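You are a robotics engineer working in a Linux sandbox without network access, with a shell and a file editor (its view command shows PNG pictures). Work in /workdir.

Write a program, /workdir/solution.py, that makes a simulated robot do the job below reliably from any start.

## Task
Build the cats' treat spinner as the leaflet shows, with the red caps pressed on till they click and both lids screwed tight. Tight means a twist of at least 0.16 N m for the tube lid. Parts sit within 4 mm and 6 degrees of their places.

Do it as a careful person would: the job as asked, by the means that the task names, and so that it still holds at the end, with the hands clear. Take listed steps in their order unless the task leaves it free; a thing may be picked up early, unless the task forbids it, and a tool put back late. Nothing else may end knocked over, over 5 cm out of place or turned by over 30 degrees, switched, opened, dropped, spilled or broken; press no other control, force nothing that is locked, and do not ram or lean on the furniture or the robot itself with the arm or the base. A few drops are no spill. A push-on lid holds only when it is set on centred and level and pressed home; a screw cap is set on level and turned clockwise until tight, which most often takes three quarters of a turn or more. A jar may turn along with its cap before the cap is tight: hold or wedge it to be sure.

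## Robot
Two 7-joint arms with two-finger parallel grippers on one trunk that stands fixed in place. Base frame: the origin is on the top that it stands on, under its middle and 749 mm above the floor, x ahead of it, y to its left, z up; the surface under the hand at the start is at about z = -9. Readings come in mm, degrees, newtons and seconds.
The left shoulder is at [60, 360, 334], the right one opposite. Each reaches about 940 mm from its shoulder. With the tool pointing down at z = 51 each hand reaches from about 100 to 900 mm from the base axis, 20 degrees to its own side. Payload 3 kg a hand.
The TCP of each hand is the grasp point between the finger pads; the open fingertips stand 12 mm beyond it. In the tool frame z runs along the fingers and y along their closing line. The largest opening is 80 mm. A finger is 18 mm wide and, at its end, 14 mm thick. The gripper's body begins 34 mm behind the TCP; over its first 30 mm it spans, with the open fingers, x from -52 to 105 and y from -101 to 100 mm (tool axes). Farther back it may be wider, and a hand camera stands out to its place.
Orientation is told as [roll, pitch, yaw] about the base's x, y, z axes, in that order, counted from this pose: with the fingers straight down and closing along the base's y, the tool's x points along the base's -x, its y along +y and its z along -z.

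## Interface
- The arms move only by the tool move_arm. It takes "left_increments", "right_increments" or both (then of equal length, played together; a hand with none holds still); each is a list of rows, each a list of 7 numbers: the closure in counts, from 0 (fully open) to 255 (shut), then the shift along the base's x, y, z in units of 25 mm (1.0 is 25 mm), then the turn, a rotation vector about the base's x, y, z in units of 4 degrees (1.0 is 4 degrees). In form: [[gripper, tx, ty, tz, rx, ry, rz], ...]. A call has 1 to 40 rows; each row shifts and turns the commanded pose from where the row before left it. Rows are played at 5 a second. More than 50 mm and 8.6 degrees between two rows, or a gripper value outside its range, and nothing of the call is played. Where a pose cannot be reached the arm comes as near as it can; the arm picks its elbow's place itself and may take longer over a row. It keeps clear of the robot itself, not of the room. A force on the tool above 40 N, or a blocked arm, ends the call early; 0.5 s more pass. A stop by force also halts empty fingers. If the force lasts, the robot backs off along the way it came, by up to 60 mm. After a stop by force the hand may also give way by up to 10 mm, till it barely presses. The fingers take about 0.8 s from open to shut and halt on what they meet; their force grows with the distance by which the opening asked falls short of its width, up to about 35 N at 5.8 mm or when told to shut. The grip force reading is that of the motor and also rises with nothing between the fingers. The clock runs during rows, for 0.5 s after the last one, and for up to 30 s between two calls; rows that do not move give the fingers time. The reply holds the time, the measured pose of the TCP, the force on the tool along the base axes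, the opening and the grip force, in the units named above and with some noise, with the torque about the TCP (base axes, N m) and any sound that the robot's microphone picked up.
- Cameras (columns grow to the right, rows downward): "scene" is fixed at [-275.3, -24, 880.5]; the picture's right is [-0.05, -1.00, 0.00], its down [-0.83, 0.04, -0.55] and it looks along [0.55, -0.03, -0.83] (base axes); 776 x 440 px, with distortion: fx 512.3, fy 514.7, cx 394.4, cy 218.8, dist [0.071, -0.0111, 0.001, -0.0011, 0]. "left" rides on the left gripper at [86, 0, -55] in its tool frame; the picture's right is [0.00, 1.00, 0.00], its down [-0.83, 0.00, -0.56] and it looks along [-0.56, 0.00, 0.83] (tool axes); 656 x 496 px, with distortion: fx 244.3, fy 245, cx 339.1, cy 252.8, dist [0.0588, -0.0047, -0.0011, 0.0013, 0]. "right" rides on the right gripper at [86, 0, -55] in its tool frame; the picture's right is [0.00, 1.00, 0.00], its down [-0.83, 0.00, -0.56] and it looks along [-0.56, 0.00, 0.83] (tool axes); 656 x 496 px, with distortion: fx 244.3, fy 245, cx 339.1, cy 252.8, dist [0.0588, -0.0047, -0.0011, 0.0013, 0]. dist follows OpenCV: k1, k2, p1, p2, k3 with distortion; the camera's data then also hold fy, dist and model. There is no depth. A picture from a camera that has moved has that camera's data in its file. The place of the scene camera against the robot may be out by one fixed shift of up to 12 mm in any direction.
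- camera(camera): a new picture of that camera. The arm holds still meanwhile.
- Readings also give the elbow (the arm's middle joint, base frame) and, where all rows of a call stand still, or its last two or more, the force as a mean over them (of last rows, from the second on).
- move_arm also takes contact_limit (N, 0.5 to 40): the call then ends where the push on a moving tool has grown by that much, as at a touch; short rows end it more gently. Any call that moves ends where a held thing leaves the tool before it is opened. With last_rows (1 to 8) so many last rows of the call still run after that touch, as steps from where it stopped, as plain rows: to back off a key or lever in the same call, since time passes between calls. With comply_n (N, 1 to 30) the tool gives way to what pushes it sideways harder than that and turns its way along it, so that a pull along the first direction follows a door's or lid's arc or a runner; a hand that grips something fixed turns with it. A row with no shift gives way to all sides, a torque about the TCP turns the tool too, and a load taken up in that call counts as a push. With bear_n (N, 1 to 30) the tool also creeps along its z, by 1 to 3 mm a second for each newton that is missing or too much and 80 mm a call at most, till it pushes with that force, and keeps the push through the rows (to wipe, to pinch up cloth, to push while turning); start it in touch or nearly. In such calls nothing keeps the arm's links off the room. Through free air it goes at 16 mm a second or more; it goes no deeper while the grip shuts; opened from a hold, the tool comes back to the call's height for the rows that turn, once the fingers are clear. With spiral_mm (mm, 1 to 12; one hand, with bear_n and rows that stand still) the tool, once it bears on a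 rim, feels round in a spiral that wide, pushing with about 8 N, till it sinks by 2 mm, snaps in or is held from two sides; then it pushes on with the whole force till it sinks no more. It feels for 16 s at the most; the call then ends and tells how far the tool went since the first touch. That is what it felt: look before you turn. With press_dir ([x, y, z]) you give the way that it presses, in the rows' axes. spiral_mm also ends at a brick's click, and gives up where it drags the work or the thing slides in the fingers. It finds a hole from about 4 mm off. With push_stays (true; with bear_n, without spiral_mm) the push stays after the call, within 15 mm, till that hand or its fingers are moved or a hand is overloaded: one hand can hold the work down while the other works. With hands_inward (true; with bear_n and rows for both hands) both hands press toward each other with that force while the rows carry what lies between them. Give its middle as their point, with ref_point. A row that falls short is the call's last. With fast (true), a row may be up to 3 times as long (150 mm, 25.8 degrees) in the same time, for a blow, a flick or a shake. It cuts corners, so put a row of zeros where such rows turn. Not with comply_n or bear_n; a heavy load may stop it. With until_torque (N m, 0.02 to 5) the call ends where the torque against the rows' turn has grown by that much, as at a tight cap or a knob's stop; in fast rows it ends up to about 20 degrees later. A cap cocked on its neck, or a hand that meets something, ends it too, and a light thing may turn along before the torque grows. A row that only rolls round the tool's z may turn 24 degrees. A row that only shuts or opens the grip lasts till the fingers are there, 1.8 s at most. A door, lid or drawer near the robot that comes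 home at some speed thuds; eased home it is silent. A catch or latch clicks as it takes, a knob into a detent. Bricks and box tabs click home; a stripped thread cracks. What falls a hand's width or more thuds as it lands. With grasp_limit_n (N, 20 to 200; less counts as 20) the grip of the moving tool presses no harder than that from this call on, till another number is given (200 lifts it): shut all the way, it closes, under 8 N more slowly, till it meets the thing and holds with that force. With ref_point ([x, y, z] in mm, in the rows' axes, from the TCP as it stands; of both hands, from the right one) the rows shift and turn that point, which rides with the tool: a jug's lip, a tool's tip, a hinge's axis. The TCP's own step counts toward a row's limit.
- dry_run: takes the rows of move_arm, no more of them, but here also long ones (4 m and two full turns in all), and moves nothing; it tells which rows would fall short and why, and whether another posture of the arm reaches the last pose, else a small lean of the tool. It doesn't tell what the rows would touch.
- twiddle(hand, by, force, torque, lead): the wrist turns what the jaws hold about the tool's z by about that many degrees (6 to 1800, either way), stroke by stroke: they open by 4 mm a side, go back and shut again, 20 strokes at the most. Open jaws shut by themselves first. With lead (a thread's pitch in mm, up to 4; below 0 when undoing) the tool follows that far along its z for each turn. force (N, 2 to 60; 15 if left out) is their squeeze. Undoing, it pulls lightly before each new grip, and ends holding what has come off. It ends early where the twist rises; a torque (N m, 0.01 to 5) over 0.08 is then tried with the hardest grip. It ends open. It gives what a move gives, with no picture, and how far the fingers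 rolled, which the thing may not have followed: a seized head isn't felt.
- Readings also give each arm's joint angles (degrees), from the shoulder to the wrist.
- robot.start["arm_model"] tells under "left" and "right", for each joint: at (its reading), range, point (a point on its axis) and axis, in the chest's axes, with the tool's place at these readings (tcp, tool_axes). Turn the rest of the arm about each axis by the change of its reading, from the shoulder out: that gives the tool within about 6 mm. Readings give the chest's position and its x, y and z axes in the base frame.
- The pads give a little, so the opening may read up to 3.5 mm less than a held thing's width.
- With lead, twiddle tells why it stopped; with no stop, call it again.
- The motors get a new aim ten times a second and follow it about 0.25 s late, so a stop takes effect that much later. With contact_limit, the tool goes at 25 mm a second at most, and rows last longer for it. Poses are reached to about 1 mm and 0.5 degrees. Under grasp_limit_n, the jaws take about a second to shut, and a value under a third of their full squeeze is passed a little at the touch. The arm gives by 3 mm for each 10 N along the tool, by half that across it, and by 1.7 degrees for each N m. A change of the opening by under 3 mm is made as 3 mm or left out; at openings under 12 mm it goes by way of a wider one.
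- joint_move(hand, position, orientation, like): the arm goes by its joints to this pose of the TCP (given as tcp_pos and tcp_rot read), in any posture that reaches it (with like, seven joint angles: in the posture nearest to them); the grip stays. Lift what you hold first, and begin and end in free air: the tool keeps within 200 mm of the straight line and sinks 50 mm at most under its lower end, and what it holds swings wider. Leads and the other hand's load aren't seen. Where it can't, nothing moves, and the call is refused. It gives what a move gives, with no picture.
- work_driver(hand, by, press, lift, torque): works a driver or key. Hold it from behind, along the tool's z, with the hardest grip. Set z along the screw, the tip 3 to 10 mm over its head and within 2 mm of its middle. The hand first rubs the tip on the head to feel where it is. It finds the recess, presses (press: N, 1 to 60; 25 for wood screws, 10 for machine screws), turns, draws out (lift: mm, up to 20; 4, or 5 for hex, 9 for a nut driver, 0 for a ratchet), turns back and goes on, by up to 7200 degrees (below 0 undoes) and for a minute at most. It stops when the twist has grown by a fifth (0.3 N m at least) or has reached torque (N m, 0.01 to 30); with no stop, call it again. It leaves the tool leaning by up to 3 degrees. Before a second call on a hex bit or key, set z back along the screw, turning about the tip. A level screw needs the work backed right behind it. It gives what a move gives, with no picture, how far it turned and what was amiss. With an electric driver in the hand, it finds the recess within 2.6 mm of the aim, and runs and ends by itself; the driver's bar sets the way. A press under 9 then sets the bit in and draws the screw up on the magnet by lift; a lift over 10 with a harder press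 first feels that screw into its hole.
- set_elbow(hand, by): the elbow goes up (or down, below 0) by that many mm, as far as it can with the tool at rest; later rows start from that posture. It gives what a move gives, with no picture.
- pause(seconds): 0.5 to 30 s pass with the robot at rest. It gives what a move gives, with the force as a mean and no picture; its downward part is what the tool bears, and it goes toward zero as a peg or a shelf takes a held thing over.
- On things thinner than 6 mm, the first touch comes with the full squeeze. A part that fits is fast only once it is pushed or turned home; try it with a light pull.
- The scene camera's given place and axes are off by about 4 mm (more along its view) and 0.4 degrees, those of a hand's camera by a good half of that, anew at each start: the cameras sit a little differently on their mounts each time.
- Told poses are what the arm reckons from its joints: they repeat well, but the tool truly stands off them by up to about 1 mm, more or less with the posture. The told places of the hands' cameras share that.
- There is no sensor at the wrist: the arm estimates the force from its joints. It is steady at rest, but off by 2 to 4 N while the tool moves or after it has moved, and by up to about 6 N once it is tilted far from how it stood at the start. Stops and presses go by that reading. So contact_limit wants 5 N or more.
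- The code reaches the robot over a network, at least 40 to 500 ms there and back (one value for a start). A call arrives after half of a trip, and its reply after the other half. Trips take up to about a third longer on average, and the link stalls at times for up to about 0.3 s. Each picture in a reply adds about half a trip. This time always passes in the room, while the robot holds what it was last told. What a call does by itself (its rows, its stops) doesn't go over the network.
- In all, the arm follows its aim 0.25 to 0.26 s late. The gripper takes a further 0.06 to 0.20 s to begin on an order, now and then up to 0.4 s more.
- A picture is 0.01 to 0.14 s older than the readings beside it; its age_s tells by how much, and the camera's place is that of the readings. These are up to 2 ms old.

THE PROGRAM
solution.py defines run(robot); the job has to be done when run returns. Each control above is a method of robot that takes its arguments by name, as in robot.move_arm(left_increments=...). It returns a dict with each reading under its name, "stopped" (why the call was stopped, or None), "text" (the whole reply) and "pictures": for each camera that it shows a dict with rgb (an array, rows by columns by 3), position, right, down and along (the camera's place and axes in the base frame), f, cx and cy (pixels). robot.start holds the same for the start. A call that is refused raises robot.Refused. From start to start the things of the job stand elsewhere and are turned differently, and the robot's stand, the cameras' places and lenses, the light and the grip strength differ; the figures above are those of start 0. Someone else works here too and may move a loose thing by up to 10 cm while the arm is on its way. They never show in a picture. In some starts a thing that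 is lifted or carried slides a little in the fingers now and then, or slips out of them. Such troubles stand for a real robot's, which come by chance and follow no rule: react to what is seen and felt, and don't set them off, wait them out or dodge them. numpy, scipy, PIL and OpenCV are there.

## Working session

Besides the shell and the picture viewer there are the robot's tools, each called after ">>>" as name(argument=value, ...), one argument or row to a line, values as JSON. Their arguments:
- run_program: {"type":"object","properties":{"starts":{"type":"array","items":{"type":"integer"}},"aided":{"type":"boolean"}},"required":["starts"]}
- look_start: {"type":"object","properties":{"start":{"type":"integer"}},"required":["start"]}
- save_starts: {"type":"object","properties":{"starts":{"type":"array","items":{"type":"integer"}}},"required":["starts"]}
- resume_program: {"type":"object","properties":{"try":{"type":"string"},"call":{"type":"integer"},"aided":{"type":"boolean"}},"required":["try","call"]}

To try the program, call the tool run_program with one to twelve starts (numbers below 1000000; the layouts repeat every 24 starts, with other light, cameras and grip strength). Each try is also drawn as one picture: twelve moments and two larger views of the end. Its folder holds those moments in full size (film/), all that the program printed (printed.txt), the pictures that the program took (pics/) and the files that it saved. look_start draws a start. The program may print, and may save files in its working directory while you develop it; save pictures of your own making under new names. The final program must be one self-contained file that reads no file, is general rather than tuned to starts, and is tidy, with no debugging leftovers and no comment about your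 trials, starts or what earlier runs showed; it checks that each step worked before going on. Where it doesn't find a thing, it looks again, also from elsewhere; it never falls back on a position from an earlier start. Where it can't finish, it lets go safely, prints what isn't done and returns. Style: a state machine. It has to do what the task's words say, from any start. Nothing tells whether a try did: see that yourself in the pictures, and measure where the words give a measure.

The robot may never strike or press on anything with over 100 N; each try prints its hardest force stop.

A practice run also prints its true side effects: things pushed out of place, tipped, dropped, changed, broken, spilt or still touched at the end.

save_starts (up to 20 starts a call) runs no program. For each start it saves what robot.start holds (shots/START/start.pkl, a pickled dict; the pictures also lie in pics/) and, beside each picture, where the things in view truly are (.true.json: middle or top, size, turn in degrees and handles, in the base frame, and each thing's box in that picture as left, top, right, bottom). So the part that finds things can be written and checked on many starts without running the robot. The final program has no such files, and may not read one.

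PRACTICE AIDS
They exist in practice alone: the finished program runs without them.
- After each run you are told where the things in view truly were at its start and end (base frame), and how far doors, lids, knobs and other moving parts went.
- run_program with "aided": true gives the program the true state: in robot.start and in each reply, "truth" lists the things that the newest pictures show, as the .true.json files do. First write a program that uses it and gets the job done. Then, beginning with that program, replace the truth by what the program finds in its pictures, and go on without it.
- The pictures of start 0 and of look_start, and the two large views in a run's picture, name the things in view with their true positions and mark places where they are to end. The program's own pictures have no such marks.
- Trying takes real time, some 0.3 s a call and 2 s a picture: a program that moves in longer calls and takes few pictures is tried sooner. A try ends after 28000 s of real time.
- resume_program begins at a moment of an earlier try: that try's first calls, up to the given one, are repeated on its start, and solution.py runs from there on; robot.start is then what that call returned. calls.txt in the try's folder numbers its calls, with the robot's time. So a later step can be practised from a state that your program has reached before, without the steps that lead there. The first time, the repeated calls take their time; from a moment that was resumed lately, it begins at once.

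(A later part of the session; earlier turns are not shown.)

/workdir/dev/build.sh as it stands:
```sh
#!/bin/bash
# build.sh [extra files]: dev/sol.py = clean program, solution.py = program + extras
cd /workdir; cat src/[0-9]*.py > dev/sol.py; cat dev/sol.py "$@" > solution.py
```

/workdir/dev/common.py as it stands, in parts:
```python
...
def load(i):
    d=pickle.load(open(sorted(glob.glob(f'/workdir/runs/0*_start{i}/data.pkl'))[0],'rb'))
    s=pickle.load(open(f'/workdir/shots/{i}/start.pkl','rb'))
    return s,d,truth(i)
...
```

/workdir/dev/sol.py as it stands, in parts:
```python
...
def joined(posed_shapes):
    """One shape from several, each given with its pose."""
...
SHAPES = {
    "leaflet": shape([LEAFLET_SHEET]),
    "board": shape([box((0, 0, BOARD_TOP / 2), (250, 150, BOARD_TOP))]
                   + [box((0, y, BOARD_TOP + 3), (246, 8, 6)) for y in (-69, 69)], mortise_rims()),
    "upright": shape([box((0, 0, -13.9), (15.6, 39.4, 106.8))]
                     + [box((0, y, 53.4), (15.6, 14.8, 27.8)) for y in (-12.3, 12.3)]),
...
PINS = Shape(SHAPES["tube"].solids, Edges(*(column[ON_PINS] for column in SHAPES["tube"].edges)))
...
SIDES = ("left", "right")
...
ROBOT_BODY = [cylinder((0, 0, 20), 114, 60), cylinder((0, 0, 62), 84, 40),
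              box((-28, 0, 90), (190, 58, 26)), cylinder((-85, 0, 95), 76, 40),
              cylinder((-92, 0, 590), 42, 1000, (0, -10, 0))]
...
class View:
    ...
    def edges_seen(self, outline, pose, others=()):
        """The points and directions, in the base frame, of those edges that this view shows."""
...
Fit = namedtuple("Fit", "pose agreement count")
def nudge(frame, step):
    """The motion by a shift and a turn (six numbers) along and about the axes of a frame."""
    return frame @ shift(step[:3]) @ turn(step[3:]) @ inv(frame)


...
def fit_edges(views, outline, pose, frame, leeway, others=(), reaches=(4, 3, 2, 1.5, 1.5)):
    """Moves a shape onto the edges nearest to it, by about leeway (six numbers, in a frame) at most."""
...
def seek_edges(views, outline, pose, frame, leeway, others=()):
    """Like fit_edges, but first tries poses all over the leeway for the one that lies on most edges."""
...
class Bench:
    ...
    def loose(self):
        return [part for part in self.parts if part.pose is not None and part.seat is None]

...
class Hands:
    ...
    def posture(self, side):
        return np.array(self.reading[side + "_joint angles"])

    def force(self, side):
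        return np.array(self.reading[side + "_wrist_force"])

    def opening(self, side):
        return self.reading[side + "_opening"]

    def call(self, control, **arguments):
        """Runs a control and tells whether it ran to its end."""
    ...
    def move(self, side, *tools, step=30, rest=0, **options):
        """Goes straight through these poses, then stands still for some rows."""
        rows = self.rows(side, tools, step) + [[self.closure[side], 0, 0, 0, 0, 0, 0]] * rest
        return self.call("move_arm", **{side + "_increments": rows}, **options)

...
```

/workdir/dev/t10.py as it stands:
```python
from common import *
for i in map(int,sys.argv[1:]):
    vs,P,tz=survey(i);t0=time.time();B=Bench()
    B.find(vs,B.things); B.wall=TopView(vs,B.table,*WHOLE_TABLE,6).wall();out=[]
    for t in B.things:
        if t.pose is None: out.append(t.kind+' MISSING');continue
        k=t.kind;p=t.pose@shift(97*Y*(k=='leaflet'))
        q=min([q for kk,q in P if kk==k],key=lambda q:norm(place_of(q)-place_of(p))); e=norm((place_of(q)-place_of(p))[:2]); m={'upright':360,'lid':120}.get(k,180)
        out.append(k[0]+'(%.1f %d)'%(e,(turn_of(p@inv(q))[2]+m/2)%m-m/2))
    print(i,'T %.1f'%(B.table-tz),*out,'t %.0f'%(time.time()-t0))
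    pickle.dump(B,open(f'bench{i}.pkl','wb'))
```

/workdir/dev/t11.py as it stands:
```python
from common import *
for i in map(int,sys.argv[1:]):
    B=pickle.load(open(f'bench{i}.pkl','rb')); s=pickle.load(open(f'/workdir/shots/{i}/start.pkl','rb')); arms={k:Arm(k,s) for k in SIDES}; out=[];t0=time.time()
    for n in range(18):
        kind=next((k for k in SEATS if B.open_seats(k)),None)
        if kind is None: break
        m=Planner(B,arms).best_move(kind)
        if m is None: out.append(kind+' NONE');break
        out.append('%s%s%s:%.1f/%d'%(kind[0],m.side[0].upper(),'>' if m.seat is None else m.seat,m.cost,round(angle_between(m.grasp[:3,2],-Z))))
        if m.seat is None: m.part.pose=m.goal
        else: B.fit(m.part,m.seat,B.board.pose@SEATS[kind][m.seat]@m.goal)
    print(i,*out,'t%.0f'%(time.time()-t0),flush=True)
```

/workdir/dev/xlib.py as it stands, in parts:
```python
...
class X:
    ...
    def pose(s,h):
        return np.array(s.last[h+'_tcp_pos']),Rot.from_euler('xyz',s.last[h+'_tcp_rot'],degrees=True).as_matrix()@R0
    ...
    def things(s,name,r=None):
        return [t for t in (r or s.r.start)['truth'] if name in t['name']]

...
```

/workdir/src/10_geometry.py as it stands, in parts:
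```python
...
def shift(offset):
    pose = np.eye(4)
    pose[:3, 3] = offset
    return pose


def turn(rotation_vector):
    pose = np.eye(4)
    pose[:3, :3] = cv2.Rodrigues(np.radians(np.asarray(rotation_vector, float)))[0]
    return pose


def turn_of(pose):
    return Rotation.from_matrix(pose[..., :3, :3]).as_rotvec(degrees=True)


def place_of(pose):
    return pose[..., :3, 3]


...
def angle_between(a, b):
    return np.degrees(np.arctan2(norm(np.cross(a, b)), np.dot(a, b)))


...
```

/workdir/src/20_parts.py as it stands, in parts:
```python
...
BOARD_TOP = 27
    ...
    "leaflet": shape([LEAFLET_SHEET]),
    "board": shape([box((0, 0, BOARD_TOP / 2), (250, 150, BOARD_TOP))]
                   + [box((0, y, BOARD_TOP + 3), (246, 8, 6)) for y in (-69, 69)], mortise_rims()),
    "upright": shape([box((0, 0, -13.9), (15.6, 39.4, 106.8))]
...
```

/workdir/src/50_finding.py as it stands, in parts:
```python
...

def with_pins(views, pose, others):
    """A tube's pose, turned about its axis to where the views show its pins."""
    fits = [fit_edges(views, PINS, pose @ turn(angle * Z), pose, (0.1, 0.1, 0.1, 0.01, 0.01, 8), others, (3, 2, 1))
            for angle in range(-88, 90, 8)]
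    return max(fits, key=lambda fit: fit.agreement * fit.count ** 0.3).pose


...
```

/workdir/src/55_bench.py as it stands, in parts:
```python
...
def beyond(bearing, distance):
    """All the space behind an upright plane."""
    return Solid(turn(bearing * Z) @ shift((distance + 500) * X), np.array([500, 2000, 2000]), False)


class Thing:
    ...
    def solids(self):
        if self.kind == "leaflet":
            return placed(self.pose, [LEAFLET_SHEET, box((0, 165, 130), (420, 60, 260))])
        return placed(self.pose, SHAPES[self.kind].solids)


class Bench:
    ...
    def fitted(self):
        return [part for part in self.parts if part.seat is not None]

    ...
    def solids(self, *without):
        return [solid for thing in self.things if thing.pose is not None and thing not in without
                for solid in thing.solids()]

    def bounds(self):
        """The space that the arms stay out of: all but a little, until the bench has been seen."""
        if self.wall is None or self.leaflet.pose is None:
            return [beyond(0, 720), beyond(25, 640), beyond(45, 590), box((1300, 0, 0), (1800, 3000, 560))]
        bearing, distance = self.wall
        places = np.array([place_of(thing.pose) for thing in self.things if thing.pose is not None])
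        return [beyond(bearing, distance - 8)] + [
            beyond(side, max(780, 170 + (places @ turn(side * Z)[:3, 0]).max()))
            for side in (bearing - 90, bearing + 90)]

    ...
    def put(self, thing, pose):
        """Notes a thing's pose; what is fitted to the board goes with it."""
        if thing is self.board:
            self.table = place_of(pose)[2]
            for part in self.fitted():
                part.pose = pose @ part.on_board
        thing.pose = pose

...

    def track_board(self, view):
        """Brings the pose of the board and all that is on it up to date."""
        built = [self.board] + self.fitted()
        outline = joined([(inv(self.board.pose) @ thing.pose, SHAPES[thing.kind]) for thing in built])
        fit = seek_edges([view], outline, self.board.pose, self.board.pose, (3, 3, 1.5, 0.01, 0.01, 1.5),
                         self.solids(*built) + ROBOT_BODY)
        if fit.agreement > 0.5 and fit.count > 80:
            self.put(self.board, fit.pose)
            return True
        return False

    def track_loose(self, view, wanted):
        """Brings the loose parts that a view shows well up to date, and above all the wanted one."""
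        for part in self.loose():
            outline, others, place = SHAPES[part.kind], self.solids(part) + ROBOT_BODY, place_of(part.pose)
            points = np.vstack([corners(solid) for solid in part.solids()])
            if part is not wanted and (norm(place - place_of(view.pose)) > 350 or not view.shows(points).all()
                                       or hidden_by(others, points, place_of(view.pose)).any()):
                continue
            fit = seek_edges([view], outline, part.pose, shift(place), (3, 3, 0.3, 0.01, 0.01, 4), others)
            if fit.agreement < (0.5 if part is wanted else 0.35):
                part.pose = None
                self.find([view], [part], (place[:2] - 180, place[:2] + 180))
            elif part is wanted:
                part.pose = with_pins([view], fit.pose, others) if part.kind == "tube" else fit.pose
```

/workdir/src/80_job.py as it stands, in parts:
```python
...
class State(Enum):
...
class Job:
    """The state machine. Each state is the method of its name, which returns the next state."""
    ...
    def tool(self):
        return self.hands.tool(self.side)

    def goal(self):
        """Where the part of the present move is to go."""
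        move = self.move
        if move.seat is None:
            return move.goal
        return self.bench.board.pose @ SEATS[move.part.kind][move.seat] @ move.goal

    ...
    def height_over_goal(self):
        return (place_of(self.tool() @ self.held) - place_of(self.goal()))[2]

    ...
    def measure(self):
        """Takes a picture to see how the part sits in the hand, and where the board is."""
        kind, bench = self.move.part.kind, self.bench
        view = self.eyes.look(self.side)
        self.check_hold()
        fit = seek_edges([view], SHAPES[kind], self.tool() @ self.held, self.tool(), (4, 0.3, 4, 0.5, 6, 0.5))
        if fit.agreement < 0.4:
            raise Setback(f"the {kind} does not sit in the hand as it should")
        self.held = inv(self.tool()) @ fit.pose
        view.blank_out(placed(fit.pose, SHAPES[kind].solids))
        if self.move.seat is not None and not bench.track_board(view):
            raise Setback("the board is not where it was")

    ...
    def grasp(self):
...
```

>>> run_program(
  starts=[13,14,15,16,17,18,19,20,21,22,23],
  aided=true,
)

```text
start 13: the program ran to its end; ended at 68 s after 29 calls; force stops 0; side effects: none; picture: runs/010_start13/film.png
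truly, at the start (base frame, mm): spinner board middle [478.0, -205.0, 12.0], turned 83.0 degrees; slotted upright middle [445.0, 209.0, 4.0], turned 14.0 degrees; slotted upright middle [327.0, 112.0, 4.0], turned -10.0 degrees; slotted upright middle [360.0, -9.0, 4.0], turned 8.0 degrees; treat tube middle [545.0, -406.0, 43.0], turned -174.0 degrees; treat tube middle [493.0, -618.0, 43.0], turned -164.0 degrees; end cap middle [344.0, 310.0, 4.0], turned -105.0 degrees; end cap middle [520.0, 17.0, 4.0], turned 114.0 degrees; end cap middle [443.0, 84.0, 4.0], turned -95.0 degrees; tube lid middle [281.0, -243.0, 4.0], turned -105.0 degrees; tube lid middle [297.0, -484.0, 4.0], turned 11.0 degrees; leaflet middle [756.0, -450.0, 128.0], turned -85.0 degrees
truly, at the end (base frame, mm): spinner board middle [478.0, -205.0, 12.0], turned 83.0 degrees; slotted upright middle [445.0, 209.0, 4.0], turned 14.0 degrees; slotted upright middle [327.0, 112.0, 4.0], turned -10.0 degrees; slotted upright middle [360.0, -9.0, 4.0], turned 8.0 degrees; treat tube middle [545.0, -406.0, 43.0], turned -174.0 degrees; treat tube middle [493.0, -618.0, 43.0], turned -164.0 degrees; end cap middle [344.0, 310.0, 4.0], turned -105.0 degrees; end cap middle [520.0, 17.0, 4.0], turned 114.0 degrees; end cap middle [443.0, 84.0, 4.0], turned -95.0 degrees; tube lid middle [281.0, -243.0, 4.0], turned -105.0 degrees; tube lid middle [297.0, -484.0, 4.0], turned 11.0 degrees

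start 14: the program crashed; ended at 52 s after 26 calls; force stops 0; side effects: none; picture: runs/010_start14/film.png
truly, at the start (base frame, mm): spinner board middle [310.0, -183.0, 8.0], turned 118.0 degrees; slotted upright middle [75.0, 121.0, -1.0], turned 21.0 degrees; slotted upright middle [155.0, 72.0, -1.0], turned 40.0 degrees; slotted upright middle [239.0, 40.0, -1.0], turned 42.0 degrees; treat tube middle [404.0, 19.0, 39.0], turned -164.0 degrees; treat tube middle [385.0, -395.0, 39.0], turned 109.0 degrees; end cap middle [183.0, 257.0, 0.0], turned 17.0 degrees; end cap middle [336.0, 137.0, 0.0], turned 4.0 degrees; end cap middle [471.0, -90.0, 0.0], turned -154.0 degrees; tube lid middle [499.0, -396.0, 0.0], turned -24.0 degrees; tube lid middle [491.0, -530.0, 0.0], turned 11.0 degrees; leaflet middle [742.0, -280.0, 124.0], turned -49.0 degrees
truly, at the end (base frame, mm): spinner board middle [310.0, -183.0, 8.0], turned 118.0 degrees; slotted upright middle [75.0, 121.0, -1.0], turned 21.0 degrees; slotted upright middle [155.0, 72.0, -1.0], turned 40.0 degrees; slotted upright middle [239.0, 40.0, -1.0], turned 42.0 degrees; treat tube middle [404.0, 19.0, 39.0], turned -164.0 degrees; treat tube middle [385.0, -395.0, 39.0], turned 109.0 degrees; end cap middle [183.0, 257.0, 0.0], turned 17.0 degrees; end cap middle [336.0, 137.0, 0.0], turned 4.0 degrees; end cap middle [471.0, -90.0, 0.0], turned -154.0 degrees; tube lid middle [499.0, -396.0, 0.0], turned -24.0 degrees; tube lid middle [491.0, -530.0, 0.0], turned 11.0 degrees
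Traceback (most recent call last):
  File "solution.py", line 1475, in run
    T=tool_at(spot+18*Z,-30); J.hands.grip('left',46); J.travel('left',J.postures_along(shift(120*Z)@T,T)); J.go(T)
                                                       ~~~~~~~~^^^^^^^^^^^^^^^^^^^^^^^^^^^^^^^^^^^^^^^^^^^
  File "solution.py", line 1268, in travel
    raise Setback(f"the {side} arm finds no way")
<run_path>.Setback: the left arm finds no way

start 15: the program ran to its end; ended at 66 s after 29 calls; force stops 0; side effects: none; picture: runs/010_start15/film.png
truly, at the start (base frame, mm): spinner board middle [273.0, -179.0, 12.0], turned 178.0 degrees; slotted upright middle [243.0, 188.0, 3.0], turned 1.0 degrees; slotted upright middle [267.0, 67.0, 3.0], turned 13.0 degrees; slotted upright middle [339.0, -11.0, 3.0], turned -6.0 degrees; treat tube middle [482.0, -113.0, 43.0], turned -167.0 degrees; treat tube middle [179.0, -492.0, 43.0], turned 42.0 degrees; end cap middle [494.0, 250.0, 4.0], turned -33.0 degrees; end cap middle [73.0, -65.0, 4.0], turned -22.0 degrees; end cap middle [429.0, 91.0, 4.0], turned -63.0 degrees; tube lid middle [374.0, -664.0, 3.0], turned -78.0 degrees; tube lid middle [529.0, -250.0, 3.0], turned 86.0 degrees; leaflet middle [633.0, -526.0, 128.0], turned -90.0 degrees
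truly, at the end (base frame, mm): spinner board middle [273.0, -179.0, 12.0], turned 178.0 degrees; slotted upright middle [243.0, 188.0, 3.0], turned 1.0 degrees; slotted upright middle [267.0, 67.0, 3.0], turned 13.0 degrees; slotted upright middle [339.0, -11.0, 3.0], turned -6.0 degrees; treat tube middle [482.0, -113.0, 43.0], turned -167.0 degrees; treat tube middle [179.0, -492.0, 43.0], turned 42.0 degrees; end cap middle [494.0, 250.0, 4.0], turned -33.0 degrees; end cap middle [73.0, -65.0, 4.0], turned -22.0 degrees; end cap middle [429.0, 91.0, 4.0], turned -63.0 degrees; tube lid middle [374.0, -664.0, 3.0], turned -78.0 degrees; tube lid middle [529.0, -250.0, 3.0], turned 86.0 degrees

start 16: the program ran to its end; ended at 57 s after 29 calls; force stops 0; side effects: none; picture: runs/010_start16/film.png
truly, at the start (base frame, mm): spinner board middle [562.0, 83.0, 11.0], turned -88.0 degrees; slotted upright middle [205.0, 373.0, 2.0], turned -16.0 degrees; slotted upright middle [422.0, 258.0, 2.0], turned 0.0 degrees; slotted upright middle [385.0, 59.0, 2.0], turned -4.0 degrees; treat tube middle [338.0, -224.0, 42.0], turned -38.0 degrees; treat tube middle [169.0, -207.0, 42.0], turned 29.0 degrees; end cap middle [378.0, 428.0, 3.0], turned 26.0 degrees; end cap middle [158.0, 61.0, 3.0], turned 29.0 degrees; end cap middle [104.0, 108.0, 3.0], turned -166.0 degrees; tube lid middle [396.0, -123.0, 2.0], turned 115.0 degrees; tube lid middle [353.0, -455.0, 2.0], turned 24.0 degrees; leaflet middle [609.0, -336.0, 127.0], turned -92.0 degrees
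truly, at the end (base frame, mm): spinner board middle [562.0, 83.0, 11.0], turned -88.0 degrees; slotted upright middle [205.0, 373.0, 2.0], turned -16.0 degrees; slotted upright middle [422.0, 258.0, 2.0], turned 0.0 degrees; slotted upright middle [385.0, 59.0, 2.0], turned -4.0 degrees; treat tube middle [338.0, -224.0, 42.0], turned -38.0 degrees; treat tube middle [169.0, -207.0, 42.0], turned 29.0 degrees; end cap middle [378.0, 428.0, 3.0], turned 26.0 degrees; end cap middle [158.0, 61.0, 3.0], turned 29.0 degrees; end cap middle [104.0, 108.0, 3.0], turned -166.0 degrees; tube lid middle [396.0, -123.0, 2.0], turned 115.0 degrees; tube lid middle [353.0, -455.0, 2.0], turned 24.0 degrees; leaflet middle [609.0, -336.0, 127.0], turned -92.0 degrees

start 17: the program ran to its end; ended at 62 s after 29 calls; force stops 0; side effects: none; picture: runs/010_start17/film.png
truly, at the start (base frame, mm): spinner board middle [409.0, -163.0, 13.0], turned 98.0 degrees; slotted upright middle [260.0, 119.0, 5.0], turned 27.0 degrees; slotted upright middle [350.0, 15.0, 5.0], turned 24.0 degrees; treat tube middle [307.0, -423.0, 44.0], turned 109.0 degrees; treat tube middle [405.0, -479.0, 44.0], turned 14.0 degrees; end cap middle [455.0, 62.0, 5.0], turned 108.0 degrees; end cap middle [194.0, -108.0, 5.0], turned 29.0 degrees; end cap middle [601.0, 167.0, 5.0], turned 135.0 degrees; tube lid middle [489.0, -386.0, 5.0], turned -143.0 degrees; tube lid middle [501.0, -623.0, 5.0], turned 152.0 degrees; leaflet middle [700.0, -342.0, 129.0], turned -88.0 degrees
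truly, at the end (base frame, mm): spinner board middle [409.0, -163.0, 13.0], turned 98.0 degrees; slotted upright middle [174.0, 188.0, 5.0], turned 10.0 degrees; slotted upright middle [260.0, 119.0, 5.0], turned 27.0 degrees; slotted upright middle [350.0, 15.0, 5.0], turned 24.0 degrees; treat tube middle [307.0, -423.0, 44.0], turned 109.0 degrees; treat tube middle [405.0, -479.0, 44.0], turned 14.0 degrees; end cap middle [455.0, 62.0, 5.0], turned 108.0 degrees; end cap middle [194.0, -108.0, 5.0], turned 29.0 degrees; end cap middle [601.0, 167.0, 5.0], turned 135.0 degrees; tube lid middle [489.0, -386.0, 5.0], turned -143.0 degrees; tube lid middle [501.0, -623.0, 5.0], turned 152.0 degrees

start 18: the program ran to its end; ended at 67 s after 29 calls; force stops 0; side effects: none; picture: runs/010_start18/film.png
truly, at the start (base frame, mm): spinner board middle [256.0, -225.0, 12.0], turned -35.0 degrees; slotted upright middle [361.0, 206.0, 3.0], turned 18.0 degrees; slotted upright middle [276.0, 108.0, 3.0], turned 12.0 degrees; slotted upright middle [243.0, -45.0, 3.0], turned 7.0 degrees; treat tube middle [554.0, -217.0, 43.0], turned -75.0 degrees; treat tube middle [507.0, -455.0, 43.0], turned -17.0 degrees; end cap middle [235.0, 279.0, 4.0], turned 146.0 degrees; end cap middle [457.0, -85.0, 4.0], turned -108.0 degrees; end cap middle [419.0, 8.0, 4.0], turned -175.0 degrees; tube lid middle [448.0, -170.0, 3.0], turned -112.0 degrees; tube lid middle [580.0, -342.0, 3.0], turned -90.0 degrees; leaflet middle [777.0, -443.0, 128.0], turned -83.0 degrees
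truly, at the end (base frame, mm): spinner board middle [256.0, -225.0, 12.0], turned -35.0 degrees; slotted upright middle [361.0, 206.0, 3.0], turned 18.0 degrees; slotted upright middle [276.0, 108.0, 3.0], turned 12.0 degrees; slotted upright middle [243.0, -45.0, 3.0], turned 7.0 degrees; treat tube middle [554.0, -217.0, 43.0], turned -75.0 degrees; treat tube middle [507.0, -455.0, 43.0], turned -17.0 degrees; end cap middle [235.0, 279.0, 4.0], turned 146.0 degrees; end cap middle [457.0, -85.0, 4.0], turned -108.0 degrees; end cap middle [419.0, 8.0, 4.0], turned -175.0 degrees; tube lid middle [448.0, -170.0, 3.0], turned -112.0 degrees; tube lid middle [580.0, -342.0, 3.0], turned -90.0 degrees

start 19: the program ran to its end; ended at 56 s after 29 calls; force stops 0; side effects: none; picture: runs/010_start19/film.png
truly, at the start (base frame, mm): spinner board middle [350.0, -190.0, 7.0], turned 26.0 degrees; slotted upright middle [118.0, 126.0, -1.0], turned 20.0 degrees; slotted upright middle [147.0, 3.0, -1.0], turned 44.0 degrees; slotted upright middle [261.0, -1.0, -1.0], turned 68.0 degrees; treat tube middle [458.0, -358.0, 38.0], turned 109.0 degrees; treat tube middle [708.0, -395.0, 38.0], turned 56.0 degrees; end cap middle [296.0, 198.0, -1.0], turned 139.0 degrees; end cap middle [356.0, 249.0, -1.0], turned 140.0 degrees; end cap middle [463.0, -24.0, -1.0], turned 43.0 degrees; tube lid middle [516.0, -262.0, -1.0], turned -72.0 degrees; tube lid middle [619.0, -334.0, -1.0], turned 54.0 degrees; leaflet middle [760.0, -111.0, 123.0], turned -48.0 degrees
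truly, at the end (base frame, mm): spinner board middle [350.0, -190.0, 7.0], turned 26.0 degrees; slotted upright middle [118.0, 126.0, -1.0], turned 20.0 degrees; slotted upright middle [147.0, 3.0, -1.0], turned 44.0 degrees; slotted upright middle [261.0, -1.0, -1.0], turned 68.0 degrees; treat tube middle [458.0, -358.0, 38.0], turned 109.0 degrees; treat tube middle [708.0, -395.0, 38.0], turned 56.0 degrees; end cap middle [296.0, 198.0, -1.0], turned 139.0 degrees; end cap middle [356.0, 249.0, -1.0], turned 140.0 degrees; end cap middle [463.0, -24.0, -1.0], turned 43.0 degrees; tube lid middle [516.0, -262.0, -1.0], turned -72.0 degrees; tube lid middle [619.0, -334.0, -1.0], turned 54.0 degrees

start 20: the program ran to its end; ended at 58 s after 29 calls; force stops 0; side effects: none; picture: runs/010_start20/film.png
truly, at the start (base frame, mm): spinner board middle [315.0, -172.0, 8.0], turned -14.0 degrees; slotted upright middle [282.0, 219.0, -1.0], turned 10.0 degrees; slotted upright middle [393.0, 123.0, -1.0], turned -3.0 degrees; slotted upright middle [411.0, 22.0, -1.0], turned 18.0 degrees; treat tube middle [526.0, -62.0, 39.0], turned -29.0 degrees; treat tube middle [319.0, -468.0, 39.0], turned 138.0 degrees; end cap middle [689.0, 131.0, 0.0], turned -170.0 degrees; end cap middle [510.0, 253.0, 0.0], turned 167.0 degrees; end cap middle [276.0, 102.0, 0.0], turned 94.0 degrees; tube lid middle [449.0, -458.0, 0.0], turned 139.0 degrees; tube lid middle [444.0, -364.0, 0.0], turned 92.0 degrees; leaflet middle [687.0, -345.0, 124.0], turned -70.0 degrees
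truly, at the end (base frame, mm): spinner board middle [315.0, -172.0, 8.0], turned -14.0 degrees; slotted upright middle [282.0, 219.0, -1.0], turned 10.0 degrees; slotted upright middle [393.0, 123.0, -1.0], turned -3.0 degrees; slotted upright middle [411.0, 22.0, -1.0], turned 18.0 degrees; treat tube middle [526.0, -62.0, 39.0], turned -29.0 degrees; treat tube middle [319.0, -468.0, 39.0], turned 138.0 degrees; end cap middle [689.0, 131.0, 0.0], turned -170.0 degrees; end cap middle [510.0, 253.0, 0.0], turned 167.0 degrees; end cap middle [276.0, 102.0, 0.0], turned 94.0 degrees; tube lid middle [449.0, -458.0, 0.0], turned 139.0 degrees; tube lid middle [444.0, -364.0, 0.0], turned 92.0 degrees

start 21: the program ran to its end; ended at 62 s after 29 calls; force stops 0; side effects: none; picture: runs/010_start21/film.png
truly, at the start (base frame, mm): spinner board middle [257.0, -142.0, 10.0], turned 0.0 degrees; slotted upright middle [307.0, 174.0, 1.0], turned 10.0 degrees; slotted upright middle [353.0, 106.0, 1.0], turned 4.0 degrees; slotted upright middle [467.0, -26.0, 1.0], turned 8.0 degrees; treat tube middle [511.0, -396.0, 41.0], turned 14.0 degrees; treat tube middle [400.0, -289.0, 41.0], turned 61.0 degrees; end cap middle [612.0, -132.0, 2.0], turned -179.0 degrees; end cap middle [466.0, 103.0, 2.0], turned 21.0 degrees; end cap middle [637.0, 95.0, 2.0], turned 145.0 degrees; tube lid middle [545.0, -197.0, 1.0], turned -52.0 degrees; tube lid middle [572.0, -572.0, 1.0], turned -116.0 degrees; leaflet middle [790.0, -439.0, 126.0], turned -74.0 degrees
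truly, at the end (base frame, mm): spinner board middle [257.0, -142.0, 10.0], turned 0.0 degrees; slotted upright middle [307.0, 174.0, 1.0], turned 10.0 degrees; slotted upright middle [353.0, 106.0, 1.0], turned 4.0 degrees; slotted upright middle [467.0, -26.0, 1.0], turned 8.0 degrees; treat tube middle [511.0, -396.0, 41.0], turned 14.0 degrees; treat tube middle [400.0, -289.0, 41.0], turned 61.0 degrees; end cap middle [612.0, -132.0, 2.0], turned -179.0 degrees; end cap middle [466.0, 103.0, 2.0], turned 21.0 degrees; end cap middle [637.0, 95.0, 2.0], turned 145.0 degrees; tube lid middle [545.0, -197.0, 1.0], turned -52.0 degrees; tube lid middle [572.0, -572.0, 1.0], turned -116.0 degrees

start 22: the program ran to its end; ended at 55 s after 29 calls; force stops 0; side effects: none; picture: runs/010_start22/film.png
truly, at the start (base frame, mm): spinner board middle [257.0, -211.0, 16.0], turned 28.0 degrees; slotted upright middle [-7.0, 149.0, 8.0], turned 44.0 degrees; slotted upright middle [92.0, 117.0, 8.0], turned 56.0 degrees; slotted upright middle [147.0, -32.0, 8.0], turned 16.0 degrees; treat tube middle [548.0, -336.0, 47.0], turned 9.0 degrees; treat tube middle [638.0, -198.0, 47.0], turned 164.0 degrees; end cap middle [185.0, 261.0, 8.0], turned 94.0 degrees; end cap middle [237.0, 309.0, 8.0], turned -113.0 degrees; end cap middle [215.0, 74.0, 8.0], turned -143.0 degrees; tube lid middle [359.0, -31.0, 8.0], turned -54.0 degrees; tube lid middle [495.0, -125.0, 8.0], turned 159.0 degrees; leaflet middle [685.0, -33.0, 132.0], turned -44.0 degrees
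truly, at the end (base frame, mm): spinner board middle [257.0, -211.0, 16.0], turned 28.0 degrees; slotted upright middle [-7.0, 149.0, 8.0], turned 44.0 degrees; slotted upright middle [92.0, 117.0, 8.0], turned 56.0 degrees; slotted upright middle [147.0, -32.0, 8.0], turned 16.0 degrees; treat tube middle [548.0, -336.0, 47.0], turned 9.0 degrees; treat tube middle [638.0, -198.0, 47.0], turned 164.0 degrees; end cap middle [185.0, 261.0, 8.0], turned 94.0 degrees; end cap middle [237.0, 309.0, 8.0], turned -113.0 degrees; end cap middle [215.0, 74.0, 8.0], turned -143.0 degrees; tube lid middle [359.0, -31.0, 8.0], turned -54.0 degrees; tube lid middle [495.0, -125.0, 8.0], turned 159.0 degrees; leaflet middle [685.0, -33.0, 132.0], turned -44.0 degrees

start 23: the program ran to its end; ended at 60 s after 29 calls; force stops 0; side effects: none; picture: runs/010_start23/film.png
truly, at the start (base frame, mm): spinner board middle [446.0, -186.0, 8.0], turned 116.0 degrees; slotted upright middle [309.0, 182.0, -1.0], turned 4.0 degrees; slotted upright middle [367.0, 123.0, -1.0], turned 6.0 degrees; slotted upright middle [413.0, 22.0, -1.0], turned 48.0 degrees; treat tube middle [480.0, -414.0, 39.0], turned -163.0 degrees; treat tube middle [476.0, -549.0, 39.0], turned -112.0 degrees; end cap middle [257.0, 283.0, 0.0], turned -42.0 degrees; end cap middle [498.0, 170.0, 0.0], turned 130.0 degrees; end cap middle [600.0, -119.0, 0.0], turned -4.0 degrees; tube lid middle [217.0, -170.0, -1.0], turned 49.0 degrees; tube lid middle [363.0, -465.0, -1.0], turned -71.0 degrees; leaflet middle [770.0, -409.0, 124.0], turned -78.0 degrees
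truly, at the end (base frame, mm): spinner board middle [446.0, -186.0, 8.0], turned 116.0 degrees; slotted upright middle [309.0, 182.0, -1.0], turned 4.0 degrees; slotted upright middle [367.0, 123.0, -1.0], turned 6.0 degrees; slotted upright middle [413.0, 22.0, -1.0], turned 48.0 degrees; treat tube middle [480.0, -414.0, 39.0], turned -163.0 degrees; treat tube middle [476.0, -549.0, 39.0], turned -112.0 degrees; end cap middle [257.0, 283.0, 0.0], turned -42.0 degrees; end cap middle [498.0, 170.0, 0.0], turned 130.0 degrees; end cap middle [600.0, -119.0, 0.0], turned -4.0 degrees; tube lid middle [217.0, -170.0, -1.0], turned 49.0 degrees; tube lid middle [363.0, -465.0, -1.0], turned -71.0 degrees
```

```bash
cd /workdir; wc -l src/*; for i in $(seq 13 23); do echo $i $(cat runs/010_start$i/log.txt); done; cd dev; python - <<'EOF'
import pickle
cal=pickle.load(open('cal.pkl','rb'))
for i in range(13,24):
    for k,v in pickle.load(open(f'../runs/010_start{i}/cal.pkl','rb')).items(): cal[i,k]=v
pickle.dump(cal,open('cal.pkl','wb'))
EOF
export OMP_NUM_THREADS=1; python t10.py 13 14 15 16 17 18 > o1 & python t10.py 19 20 21 22 23 >o2; wait; cat o1 o2
```

```text
  128 src/10_geometry.py
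  115 src/20_parts.py
  248 src/30_arm.py
  172 src/40_vision.py
  121 src/50_finding.py
  128 src/55_bench.py
   86 src/60_hands.py
   33 src/65_eyes.py
  151 src/70_planning.py
  281 src/80_job.py
 1463 total
13 State.CHOOSE [] -6.955619545581783 (7, np.int64(835)) 37.4 touch 15.455619545581783 [-1.4 0.6 0.1]
14 State.CHOOSE [] -9.493178481744064 (35, np.int64(635)) 32.5
15 State.CHOOSE [] -7.30204947365996 (2, np.int64(735)) 37.2 touch 14.80204947365996 [ 0.5 -0.1 0.9]
16 State.CHOOSE [] -8.115491567540582 (-3, np.int64(740)) 29.2 touch 14.215491567540582 [-1.9 -1.6 -0.2]
17 State.CHOOSE [] -2.62159752793007 (13, np.int64(790)) 35.5 touch 11.32159752793007 [-0.7 -0.3 1.8]
18 State.CHOOSE [] -7.003158338994039 (10, np.int64(820)) 38.0 touch 14.40315833899404 [1.1 0.1 2.4]
19 State.RECOVER ['not everything was found'] -10.18057683499786 (53, np.int64(550)) 30.1 touch 13.08057683499786 [1.2 0.2 1.4]
20 State.CHOOSE [] -12.229862167505132 (11, np.int64(810)) 30.8 touch 15.829862167505132 [ 1. 0.3 -0.3]
21 State.CHOOSE [] -8.900489383428056 (12, np.int64(815)) 34.8 touch 13.800489383428056 [0.4 1.2 1. ]
22 State.CHOOSE [] 1.5116835753204108 (47, np.int64(575)) 29.4 touch 10.688316424679588 [ 0.4 -1.3 0.6]
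23 State.RECOVER ['not everything was found'] -7.501581034571732 (12, np.int64(795)) 32.0 touch 11.001581034571732 [-1.9 -1.3 1.1]
13 T -2.8 b(1.6 0) l(4.3 -1) u(0.9 0) u(2.8 0) u(0.6 0) t(3.0 0) t(4.5 0) c(1.2 0) c(1.6 0) c(0.7 0) l(0.1 0) l(2.6 0) t 18
14 T -0.7 b(1.1 0) l(2.4 -1) u(1.0 0) u(0.8 0) u(0.8 0) t(1.0 0) t(0.9 0) c(0.7 0) c(0.8 0) c(0.2 0) l(1.6 0) l(1.6 0) t 15
15 T -2.4 b(2.7 0) l(0.0 0) u(1.1 0) u(1.3 0) u(0.4 0) t(1.4 0) t(3.8 -7) c(2.1 -1) c(1.4 -3) c(1.1 3) l(3.5 0) l(2.0 0) t 17
16 T -2.3 b(0.9 0) l(9.2 -2) u(0.7 0) u(1.7 0) u(1.7 0) t(1.8 0) t(2.1 2) c(0.9 0) c(2.4 3) c(2.2 0) l(2.3 0) l(1.0 0) t 18
17 T 0.5 b(1.4 0) l(4.1 -2) u(111.6 -17) u(2.3 0) u(0.4 0) t(1.7 -1) t(1.4 0) c(1.4 -4) c(0.1 0) c(2.0 0) l(2.2 0) l(2.4 0) t 15
18 T -2.2 b(0.5 0) l(1.8 -3) u(1.1 0) u(2.4 0) u(1.2 0) t(3.6 1) t(2.7 -1) c(3.5 0) c(2.1 -2) c(1.9 -1) l(1.1 -2) l(1.6 5) t 17
19 T -1.0 b(2.0 0) l(5.9 -2) u(2.1 0) u(1.0 0) upright MISSING t(2.0 -1) t(2.9 -1) c(1.4 1) c(1.4 0) c(2.4 0) l(3.4 0) l(3.4 0) t 16
20 T -3.5 b(1.8 0) l(8.2 0) u(3.3 0) u(2.3 0) u(5.0 0) t(0.6 0) t(2.0 0) c(1.8 0) c(2.6 0) c(4.3 -4) l(2.1 -1) l(2.1 0) t 17
21 T -2.0 b(0.6 0) l(11.6 -3) u(0.7 0) u(1.6 0) u(0.8 0) t(1.7 0) t(1.1 0) c(1.0 0) c(1.2 0) c(2.2 0) l(2.1 0) l(3.0 0) t 17
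22 T 1.7 b(1.1 0) l(7.2 -2) u(1.8 0) u(1.6 0) u(3.4 0) t(0.6 0) t(1.0 1) c(1.4 0) c(1.5 0) c(2.6 0) l(1.6 1) l(1.5 -4) t 14
23 T 1.3 b(3.2 0) l(14.1 0) u(3.4 0) u(1.8 0) u(2.8 0) t(2.8 2) t(2.8 0) c(4.1 -2) cap MISSING cap MISSING l(2.5 1) l(3.6 0) t 17
```

```bash
cd /workdir; python - <<'EOF'
p='/workdir/src/50_finding.py';s=open(p).read()
a=s.index("def with_pins(")
s=s[:a]+'''def with_pins(view, pose, others):
    """A tube's pose, turned about its axis to where the view shows its pins."""
    fits = [fit_edges([view], PINS, pose @ turn(angle * Z), pose, (0.1, 0.1, 0.1, 0.01, 0.01, 8), others, (3, 2, 1))
            for angle in range(-88, 90, 8)]
    return max(fits, key=lambda fit: fit.agreement * fit.count ** 0.3).pose


def settle(views, kind, pose, others):
    """Fits a thing that lies on the table near this pose, in each of the views that show it best."""
    outline, frame, fits = SHAPES[kind], shift(place_of(pose)), []
    leeway = (8, 8, 14, 0.01, 0.01, 4) if kind == "board" else (6, 6, 0.5, 0.01, 0.01, 9)
    shown = [len(view.edges_seen(outline, pose, others)[0]) / norm(place_of(view.pose) - place_of(pose))
             for view in views]
    for index in np.argsort(shown)[-5 if kind == "board" else -3:]:
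        if shown[index] >= 0.6 * max(shown):
            found = seek_edges([views[index]], outline, pose, frame, leeway, others).pose
            if kind == "tube":
                found = with_pins(views[index], found, others)
            fits.append(fit_edges([views[index]], outline, found, frame, np.divide(leeway, 3), others))
    typical = max(fits, key=lambda fit: sum(abs(fit.pose[:3, 0] @ other.pose[:3, 0]) for other in fits))
    place = np.median([place_of(fit.pose) for fit in fits], 0)
    return Fit(shift(place - place_of(typical.pose)) @ typical.pose,
               np.median([fit.agreement for fit in fits]), typical.count)


'''
open(p,'w').write(s)
p='/workdir/src/55_bench.py';s=open(p).read()
s=s.replace("return [beyond(0, 720), beyond(25, 640), beyond(45, 590), box","return [beyond(0, 700), beyond(28, 620), beyond(55, 530), box")
a=s.index("    def track_board");b=s.index("    def track_loose")
s=s[:a]+'''    def track_board(self, view, spot):
        """Brings the pose of the board and all that is on it up to date, most exactly at that spot."""
        built = [self.board] + self.fitted()
        outline = joined([(inv(self.board.pose) @ thing.pose, SHAPES[thing.kind]) for thing in built])
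        fit = seek_edges([view], outline, self.board.pose, shift(spot), (3, 3, 2, 0.3, 0.3, 1.5),
                         self.solids(*built) + ROBOT_BODY)
        self.last = fit
        if fit.agreement < 0.45 or fit.count < 80:
            return False
        self.put(self.board, nudge(shift(spot), [0, 0, 0, *np.degrees(np.cross(fit.pose[:3, 2], Z))]) @ fit.pose)
        return True

'''+s[b:]
s=s.replace("with_pins([view]","with_pins(view")
open(p,'w').write(s)
EOF
dev/build.sh; cd dev; export OMP_NUM_THREADS=1; python t10.py 2 8 9 13 14 15 16 17  > o1 & python t10.py 5 7 18 19 20 21 22 23 >o2; wait; cat o1 o2
```

```text
2 T -1.1 b(2.3 0) l(3.2 0) u(2.0 0) u(2.0 0) u(2.3 0) t(1.5 0) t(1.5 0) c(1.5 0) c(1.0 0) c(2.6 0) l(3.1 0) l(3.6 -2) t 16
8 T -1.9 b(1.6 0) l(6.5 -1) u(2.5 0) u(2.4 0) u(2.2 0) t(1.4 0) t(4.1 0) c(0.4 0) c(3.2 2) c(4.4 2) l(1.7 0) l(2.1 0) t 15
9 T -2.3 b(1.2 0) l(15.3 1) u(3.9 0) u(3.2 0) u(2.7 0) t(1.3 0) t(2.4 0) c(1.3 0) c(5.8 0) c(3.0 0) l(0.5 0) l(1.0 0) t 15
13 T -2.4 b(1.7 0) l(4.6 -1) u(2.7 0) u(1.0 0) u(0.4 0) t(3.4 0) t(4.4 0) c(1.3 0) c(1.3 0) c(0.5 0) l(0.5 0) l(3.0 0) t 17
14 T -0.8 b(1.1 0) l(2.4 -1) u(1.0 0) u(0.8 0) u(0.9 0) t(1.4 0) t(1.3 0) c(1.0 0) c(0.7 1) c(1.1 0) l(2.3 0) l(2.2 0) t 15
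15 T -0.8 b(2.3 0) l(0.0 0) u(1.1 0) u(1.7 0) u(0.9 0) t(1.4 0) t(2.6 0) c(0.3 0) c(2.1 -3) c(2.4 1) l(4.3 0) l(2.6 0) t 16
16 T -1.3 b(0.4 0) l(9.2 -2) u(0.7 0) u(1.1 0) u(1.2 0) t(1.4 0) t(2.4 0) c(0.4 0) c(0.6 0) c(1.4 -1) l(2.2 0) l(0.5 1) t 17
17 T -1.1 b(1.8 0) l(2.2 -2) u(111.2 -17) u(2.2 0) u(0.5 0) t(2.2 0) t(2.2 0) c(0.8 0) c(1.2 -7) c(1.0 -5) l(3.4 0) l(2.6 0) t 16
5 T -1.2 b(0.8 0) l(8.8 -1) u(2.3 0) u(2.3 0) u(1.2 0) t(2.0 -1) t(3.1 -1) c(0.2 0) c(2.9 -1) c(2.5 0) l(1.9 0) l(2.2 0) t 15
7 T -0.8 b(1.4 0) l(6.2 -2) u(0.7 0) u(1.8 0) u(0.1 0) t(1.5 0) t(2.6 0) c(1.4 0) c(2.1 1) c(1.6 0) l(0.8 0) l(2.3 0) t 16
18 T -1.1 b(0.5 0) l(7.4 1) u(0.8 0) u(2.6 0) u(1.2 0) t(3.1 1) t(3.0 -1) c(2.2 0) c(1.7 -2) c(1.6 0) l(0.5 0) l(1.1 -6) t 15
19 T -1.2 b(1.9 0) l(5.9 -2) u(2.8 0) u(1.1 0) u(3.3 0) t(3.3 0) t(1.8 0) c(2.4 0) c(2.2 1) c(2.0 1) l(2.8 0) l(3.6 0) t 15
20 T -0.5 b(1.7 0) l(15.3 0) u(4.3 0) u(3.2 0) u(3.2 0) t(0.5 81) t(1.6 0) c(1.7 0) c(3.5 0) c(3.7 -1) l(3.1 -1) l(2.9 -7) t 15
21 T -1.1 b(0.7 0) l(11.6 -3) u(1.3 0) u(0.7 0) u(0.8 0) t(1.6 -1) t(0.5 -2) c(0.2 0) c(0.8 0) c(1.0 0) l(1.4 1) l(2.4 0) t 16
22 T -0.8 b(1.9 0) l(9.6 -2) u(1.6 0) u(1.2 0) u(1.9 0) t(0.9 0) t(0.7 0) c(1.2 0) c(1.0 1) c(0.9 1) l(1.7 -2) l(1.2 1) t 15
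23 T -1.0 b(2.7 0) l(7.2 0) u(2.8 0) u(3.6 0) u(1.2 0) t(2.9 0) t(3.2 1) c(2.0 0) c(2.5 -4) c(2.5 -1) l(3.6 0) l(2.2 0) t 17
```

```bash
cd /workdir; python - <<'EOF'
p='/workdir/src/20_parts.py';s=open(p).read()
s=s.replace("(250, 150, BOARD_TOP)","(249.2, 149.2, BOARD_TOP)").replace("(246, 8, 6)","(245.4, 7.4, 5.6)").replace("BOARD_TOP + 3)","BOARD_TOP + 2.8)")
open(p,'w').write(s)
p='/workdir/src/80_job.py';s=open(p).read()
s=s.replace("bench.track_board(view)","bench.track_board(view, place_of(self.goal()))")
open(p,'w').write(s)
EOF
cat > dev/dbg.py <<'EOF'


import pickle,time
def log(*a): print(*a,file=open('log.txt','a'))
KIND={'spinner board':'board','slotted upright':'upright','treat tube':'tube','end cap':'cap','tube lid':'lid'}
class Dbg(Job):
    def __init__(s,robot):
        np.set_printoptions(precision=1,suppress=True,linewidth=190)
        Job.__init__(s,robot); s.n=0; s.truth=[]; H=s.hands; call=H.call; cam=robot.camera; s.quiet=True
        def c(control,**k):
            s.n+=1; r=call(control,**k); R=H.reading
            ex=[l[:110] for l in R['text'].splitlines() if not l.startswith(('left_','right_','chest','time','truth'))]
            if ex or 'contact_limit' in k or 'bear_n' in k: log('    #%d'%s.n,control,place_of(H.tool(s.side)),'F',H.force(s.side),'o',H.opening(s.side),'h %.1f'%s.height_over_goal() if s.held is not None else '',ex)
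            return r
        def camera(**k):
            s.n+=1; r=cam(**k); s.truth=r.get('truth',[]); return r
        H.call=c; robot.camera=camera
        tl=s.bench.track_loose
        def track_loose(v,p):
            was={q:q.pose for q in s.bench.loose()}; tl(v,p)
            log('    #%d loose'%s.n,p.kind,'LOST' if p.pose is None else (place_of(p.pose)-place_of(was[p]),round(float(turn_of(p.pose@inv(was[p]))[2]),1)),s.err(p.kind,p.pose),[(q.kind,None if q.pose is None else place_of(q.pose)) for q in was if q is not p and q.pose is not was[q]])
        s.bench.track_loose=track_loose
    def err(s,kind,pose):
        c=[t for t in s.truth if KIND.get(t['name'])==kind]
        if pose is None or not c: return ''
        p=place_of(pose)+(16.5*Z if kind=='board' else 0); t=min(c,key=lambda t:norm(t['centre']-p)); return 'err%s tilt%s'%(p-t['centre'],t['tilt'])
    def measure(s):
        h,b=s.held,s.bench.board.pose
        try: return Job.measure(s)
        finally:
            if s.held is not None and s.bench.board.pose is not None:
                D=s.held@inv(h); log('    #%d held'%s.n,place_of(D),turn_of(D),'ag',['%.2f/%d'%f[1:] for f in FITS[-2:]],s.err(s.move.part.kind,s.tool()@s.held),'board',place_of(s.bench.board.pose)-place_of(b),s.err('board',s.bench.board.pose))
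    def step(s,state):
        t=time.time(); n=len(s.setbacks)
        B=Bench();B.__dict__={k:v for k,v in s.bench.__dict__.items() if not callable(v)}
        if state in(State.CHOOSE,State.RECOVER,State.SEARCH,State.FINISH): s.dump(state)
        new=Job.step(s,state); m=s.move; x=''
        if state is State.CHOOSE and new is State.APPROACH: x='%s %s seat %s cost %.1f slant %d open %d at %s'%(m.part.kind,m.side,m.seat,m.cost,round(angle_between(m.grasp[:3,2],-Z)),m.opening,place_of(m.part.pose))+('' if m.seat is not None else ' to %s'%place_of(m.goal))
        if state is State.CHECK and len(s.setbacks)==n: f=FITS[-1] if not hasattr(s,'checked') else s.checked; D=inv(s.goal())@f.pose; x='%.2f/%d %s %s %s'%(f.agreement,f.count,place_of(D),turn_of(D),s.err(m.part.kind,s.goal()))
        if state is State.SURVEY: x='%.1f %s'%(s.bench.table,s.bench.wall)
        if x or len(s.setbacks)>n or state not in(State.APPROACH,State.GRASP,State.CARRY,State.ALIGN,State.INSERT): log('#%d'%s.n,'%.0fs'%s.hands.reading['time'],state.name,'(%.0f)'%(time.time()-t),x,*['SETBACK '+a for a in s.setbacks[n:]])
        return new
    def dump(s,state):
        B=s.bench; m=s.move
        STATES[s.n]=dict(state=state.name,things=[dict(t.__dict__) for t in B.things],table=B.table,wall=B.wall,cor=dict(s.eyes.corrections),side=s.side,held=s.held,closure=dict(s.hands.closure),move=None if m is None else tuple(m._replace(part=B.things.index(m.part))),q={k:s.hands.posture(k) for k in SIDES})
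        pickle.dump(STATES,open('states.pkl','wb'))
STATES={};FITS=[];_seek=seek_edges
def seek_edges(*a,**k): f=_seek(*a,**k); FITS.append(f); return f
def run(robot): Dbg(robot).run()
EOF
dev/build.sh dev/dbg.py
```

```text
(no output)
```

>>> run_program(
  starts=[1,3],
  aided=true,
)

```text
start 1: the program ran to its end; ended at 98 s after 42 calls; force stops 0; side effects: ws post1 is still touched; picture: runs/011_start1/film.png
truly, at the start (base frame, mm): spinner board middle [461.0, -145.0, 13.0], turned -69.0 degrees; slotted upright middle [180.0, 178.0, 4.0], turned -14.0 degrees; slotted upright middle [337.0, 115.0, 4.0], turned 4.0 degrees; slotted upright middle [261.0, -87.0, 4.0], turned 25.0 degrees; treat tube middle [413.0, -370.0, 44.0], turned -92.0 degrees; treat tube middle [482.0, -557.0, 44.0], turned 73.0 degrees; end cap middle [585.0, 181.0, 5.0], turned -65.0 degrees; end cap middle [393.0, 309.0, 5.0], turned 15.0 degrees; end cap middle [331.0, 311.0, 5.0], turned 119.0 degrees; tube lid middle [556.0, -411.0, 4.0], turned 28.0 degrees; tube lid middle [278.0, -278.0, 4.0], turned -171.0 degrees; leaflet middle [742.0, -372.0, 129.0], turned -72.0 degrees
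truly, at the end (base frame, mm): spinner board middle [461.0, -145.0, 13.0], turned -69.0 degrees; slotted upright middle [180.0, 178.0, 4.0], turned -14.0 degrees; slotted upright middle [180.0, -360.0, 636.0], turned 0.0 degrees; slotted upright middle [261.0, -87.0, 4.0], turned 25.0 degrees; treat tube middle [413.0, -370.0, 44.0], turned -92.0 degrees; treat tube middle [482.0, -557.0, 44.0], turned 73.0 degrees; end cap middle [585.0, 181.0, 5.0], turned -65.0 degrees; end cap middle [393.0, 309.0, 5.0], turned 15.0 degrees; end cap middle [331.0, 311.0, 5.0], turned 119.0 degrees; tube lid middle [556.0, -411.0, 4.0], turned 28.0 degrees; tube lid middle [278.0, -278.0, 4.0], turned -171.0 degrees

start 3: the program ran to its end; ended at 78 s after 42 calls; force stops 0; side effects: ws post1 is still touched; picture: runs/011_start3/film.png
truly, at the start (base frame, mm): spinner board middle [386.0, -156.0, 12.0], turned -49.0 degrees; slotted upright middle [102.0, 108.0, 3.0], turned 50.0 degrees; slotted upright middle [149.0, 60.0, 3.0], turned 44.0 degrees; slotted upright middle [176.0, -74.0, 3.0], turned 33.0 degrees; treat tube middle [353.0, -350.0, 43.0], turned 162.0 degrees; treat tube middle [703.0, -384.0, 43.0], turned 165.0 degrees; end cap middle [320.0, 8.0, 4.0], turned 149.0 degrees; end cap middle [242.0, 196.0, 4.0], turned -89.0 degrees; end cap middle [216.0, -156.0, 4.0], turned -75.0 degrees; tube lid middle [237.0, -273.0, 4.0], turned -132.0 degrees; tube lid middle [652.0, -468.0, 4.0], turned 60.0 degrees; leaflet middle [733.0, -167.0, 128.0], turned -45.0 degrees
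truly, at the end (base frame, mm): spinner board middle [386.0, -156.0, 12.0], turned -49.0 degrees; slotted upright middle [102.0, 108.0, 3.0], turned 50.0 degrees; slotted upright middle [182.0, -360.0, 635.0], turned 0.0 degrees; slotted upright middle [176.0, -74.0, 3.0], turned 33.0 degrees; treat tube middle [353.0, -350.0, 43.0], turned 162.0 degrees; treat tube middle [703.0, -384.0, 43.0], turned 165.0 degrees; end cap middle [320.0, 8.0, 4.0], turned 149.0 degrees; end cap middle [242.0, 196.0, 4.0], turned -89.0 degrees; end cap middle [216.0, -156.0, 4.0], turned -75.0 degrees; tube lid middle [237.0, -273.0, 4.0], turned -132.0 degrees; tube lid middle [652.0, -468.0, 4.0], turned 60.0 degrees
```

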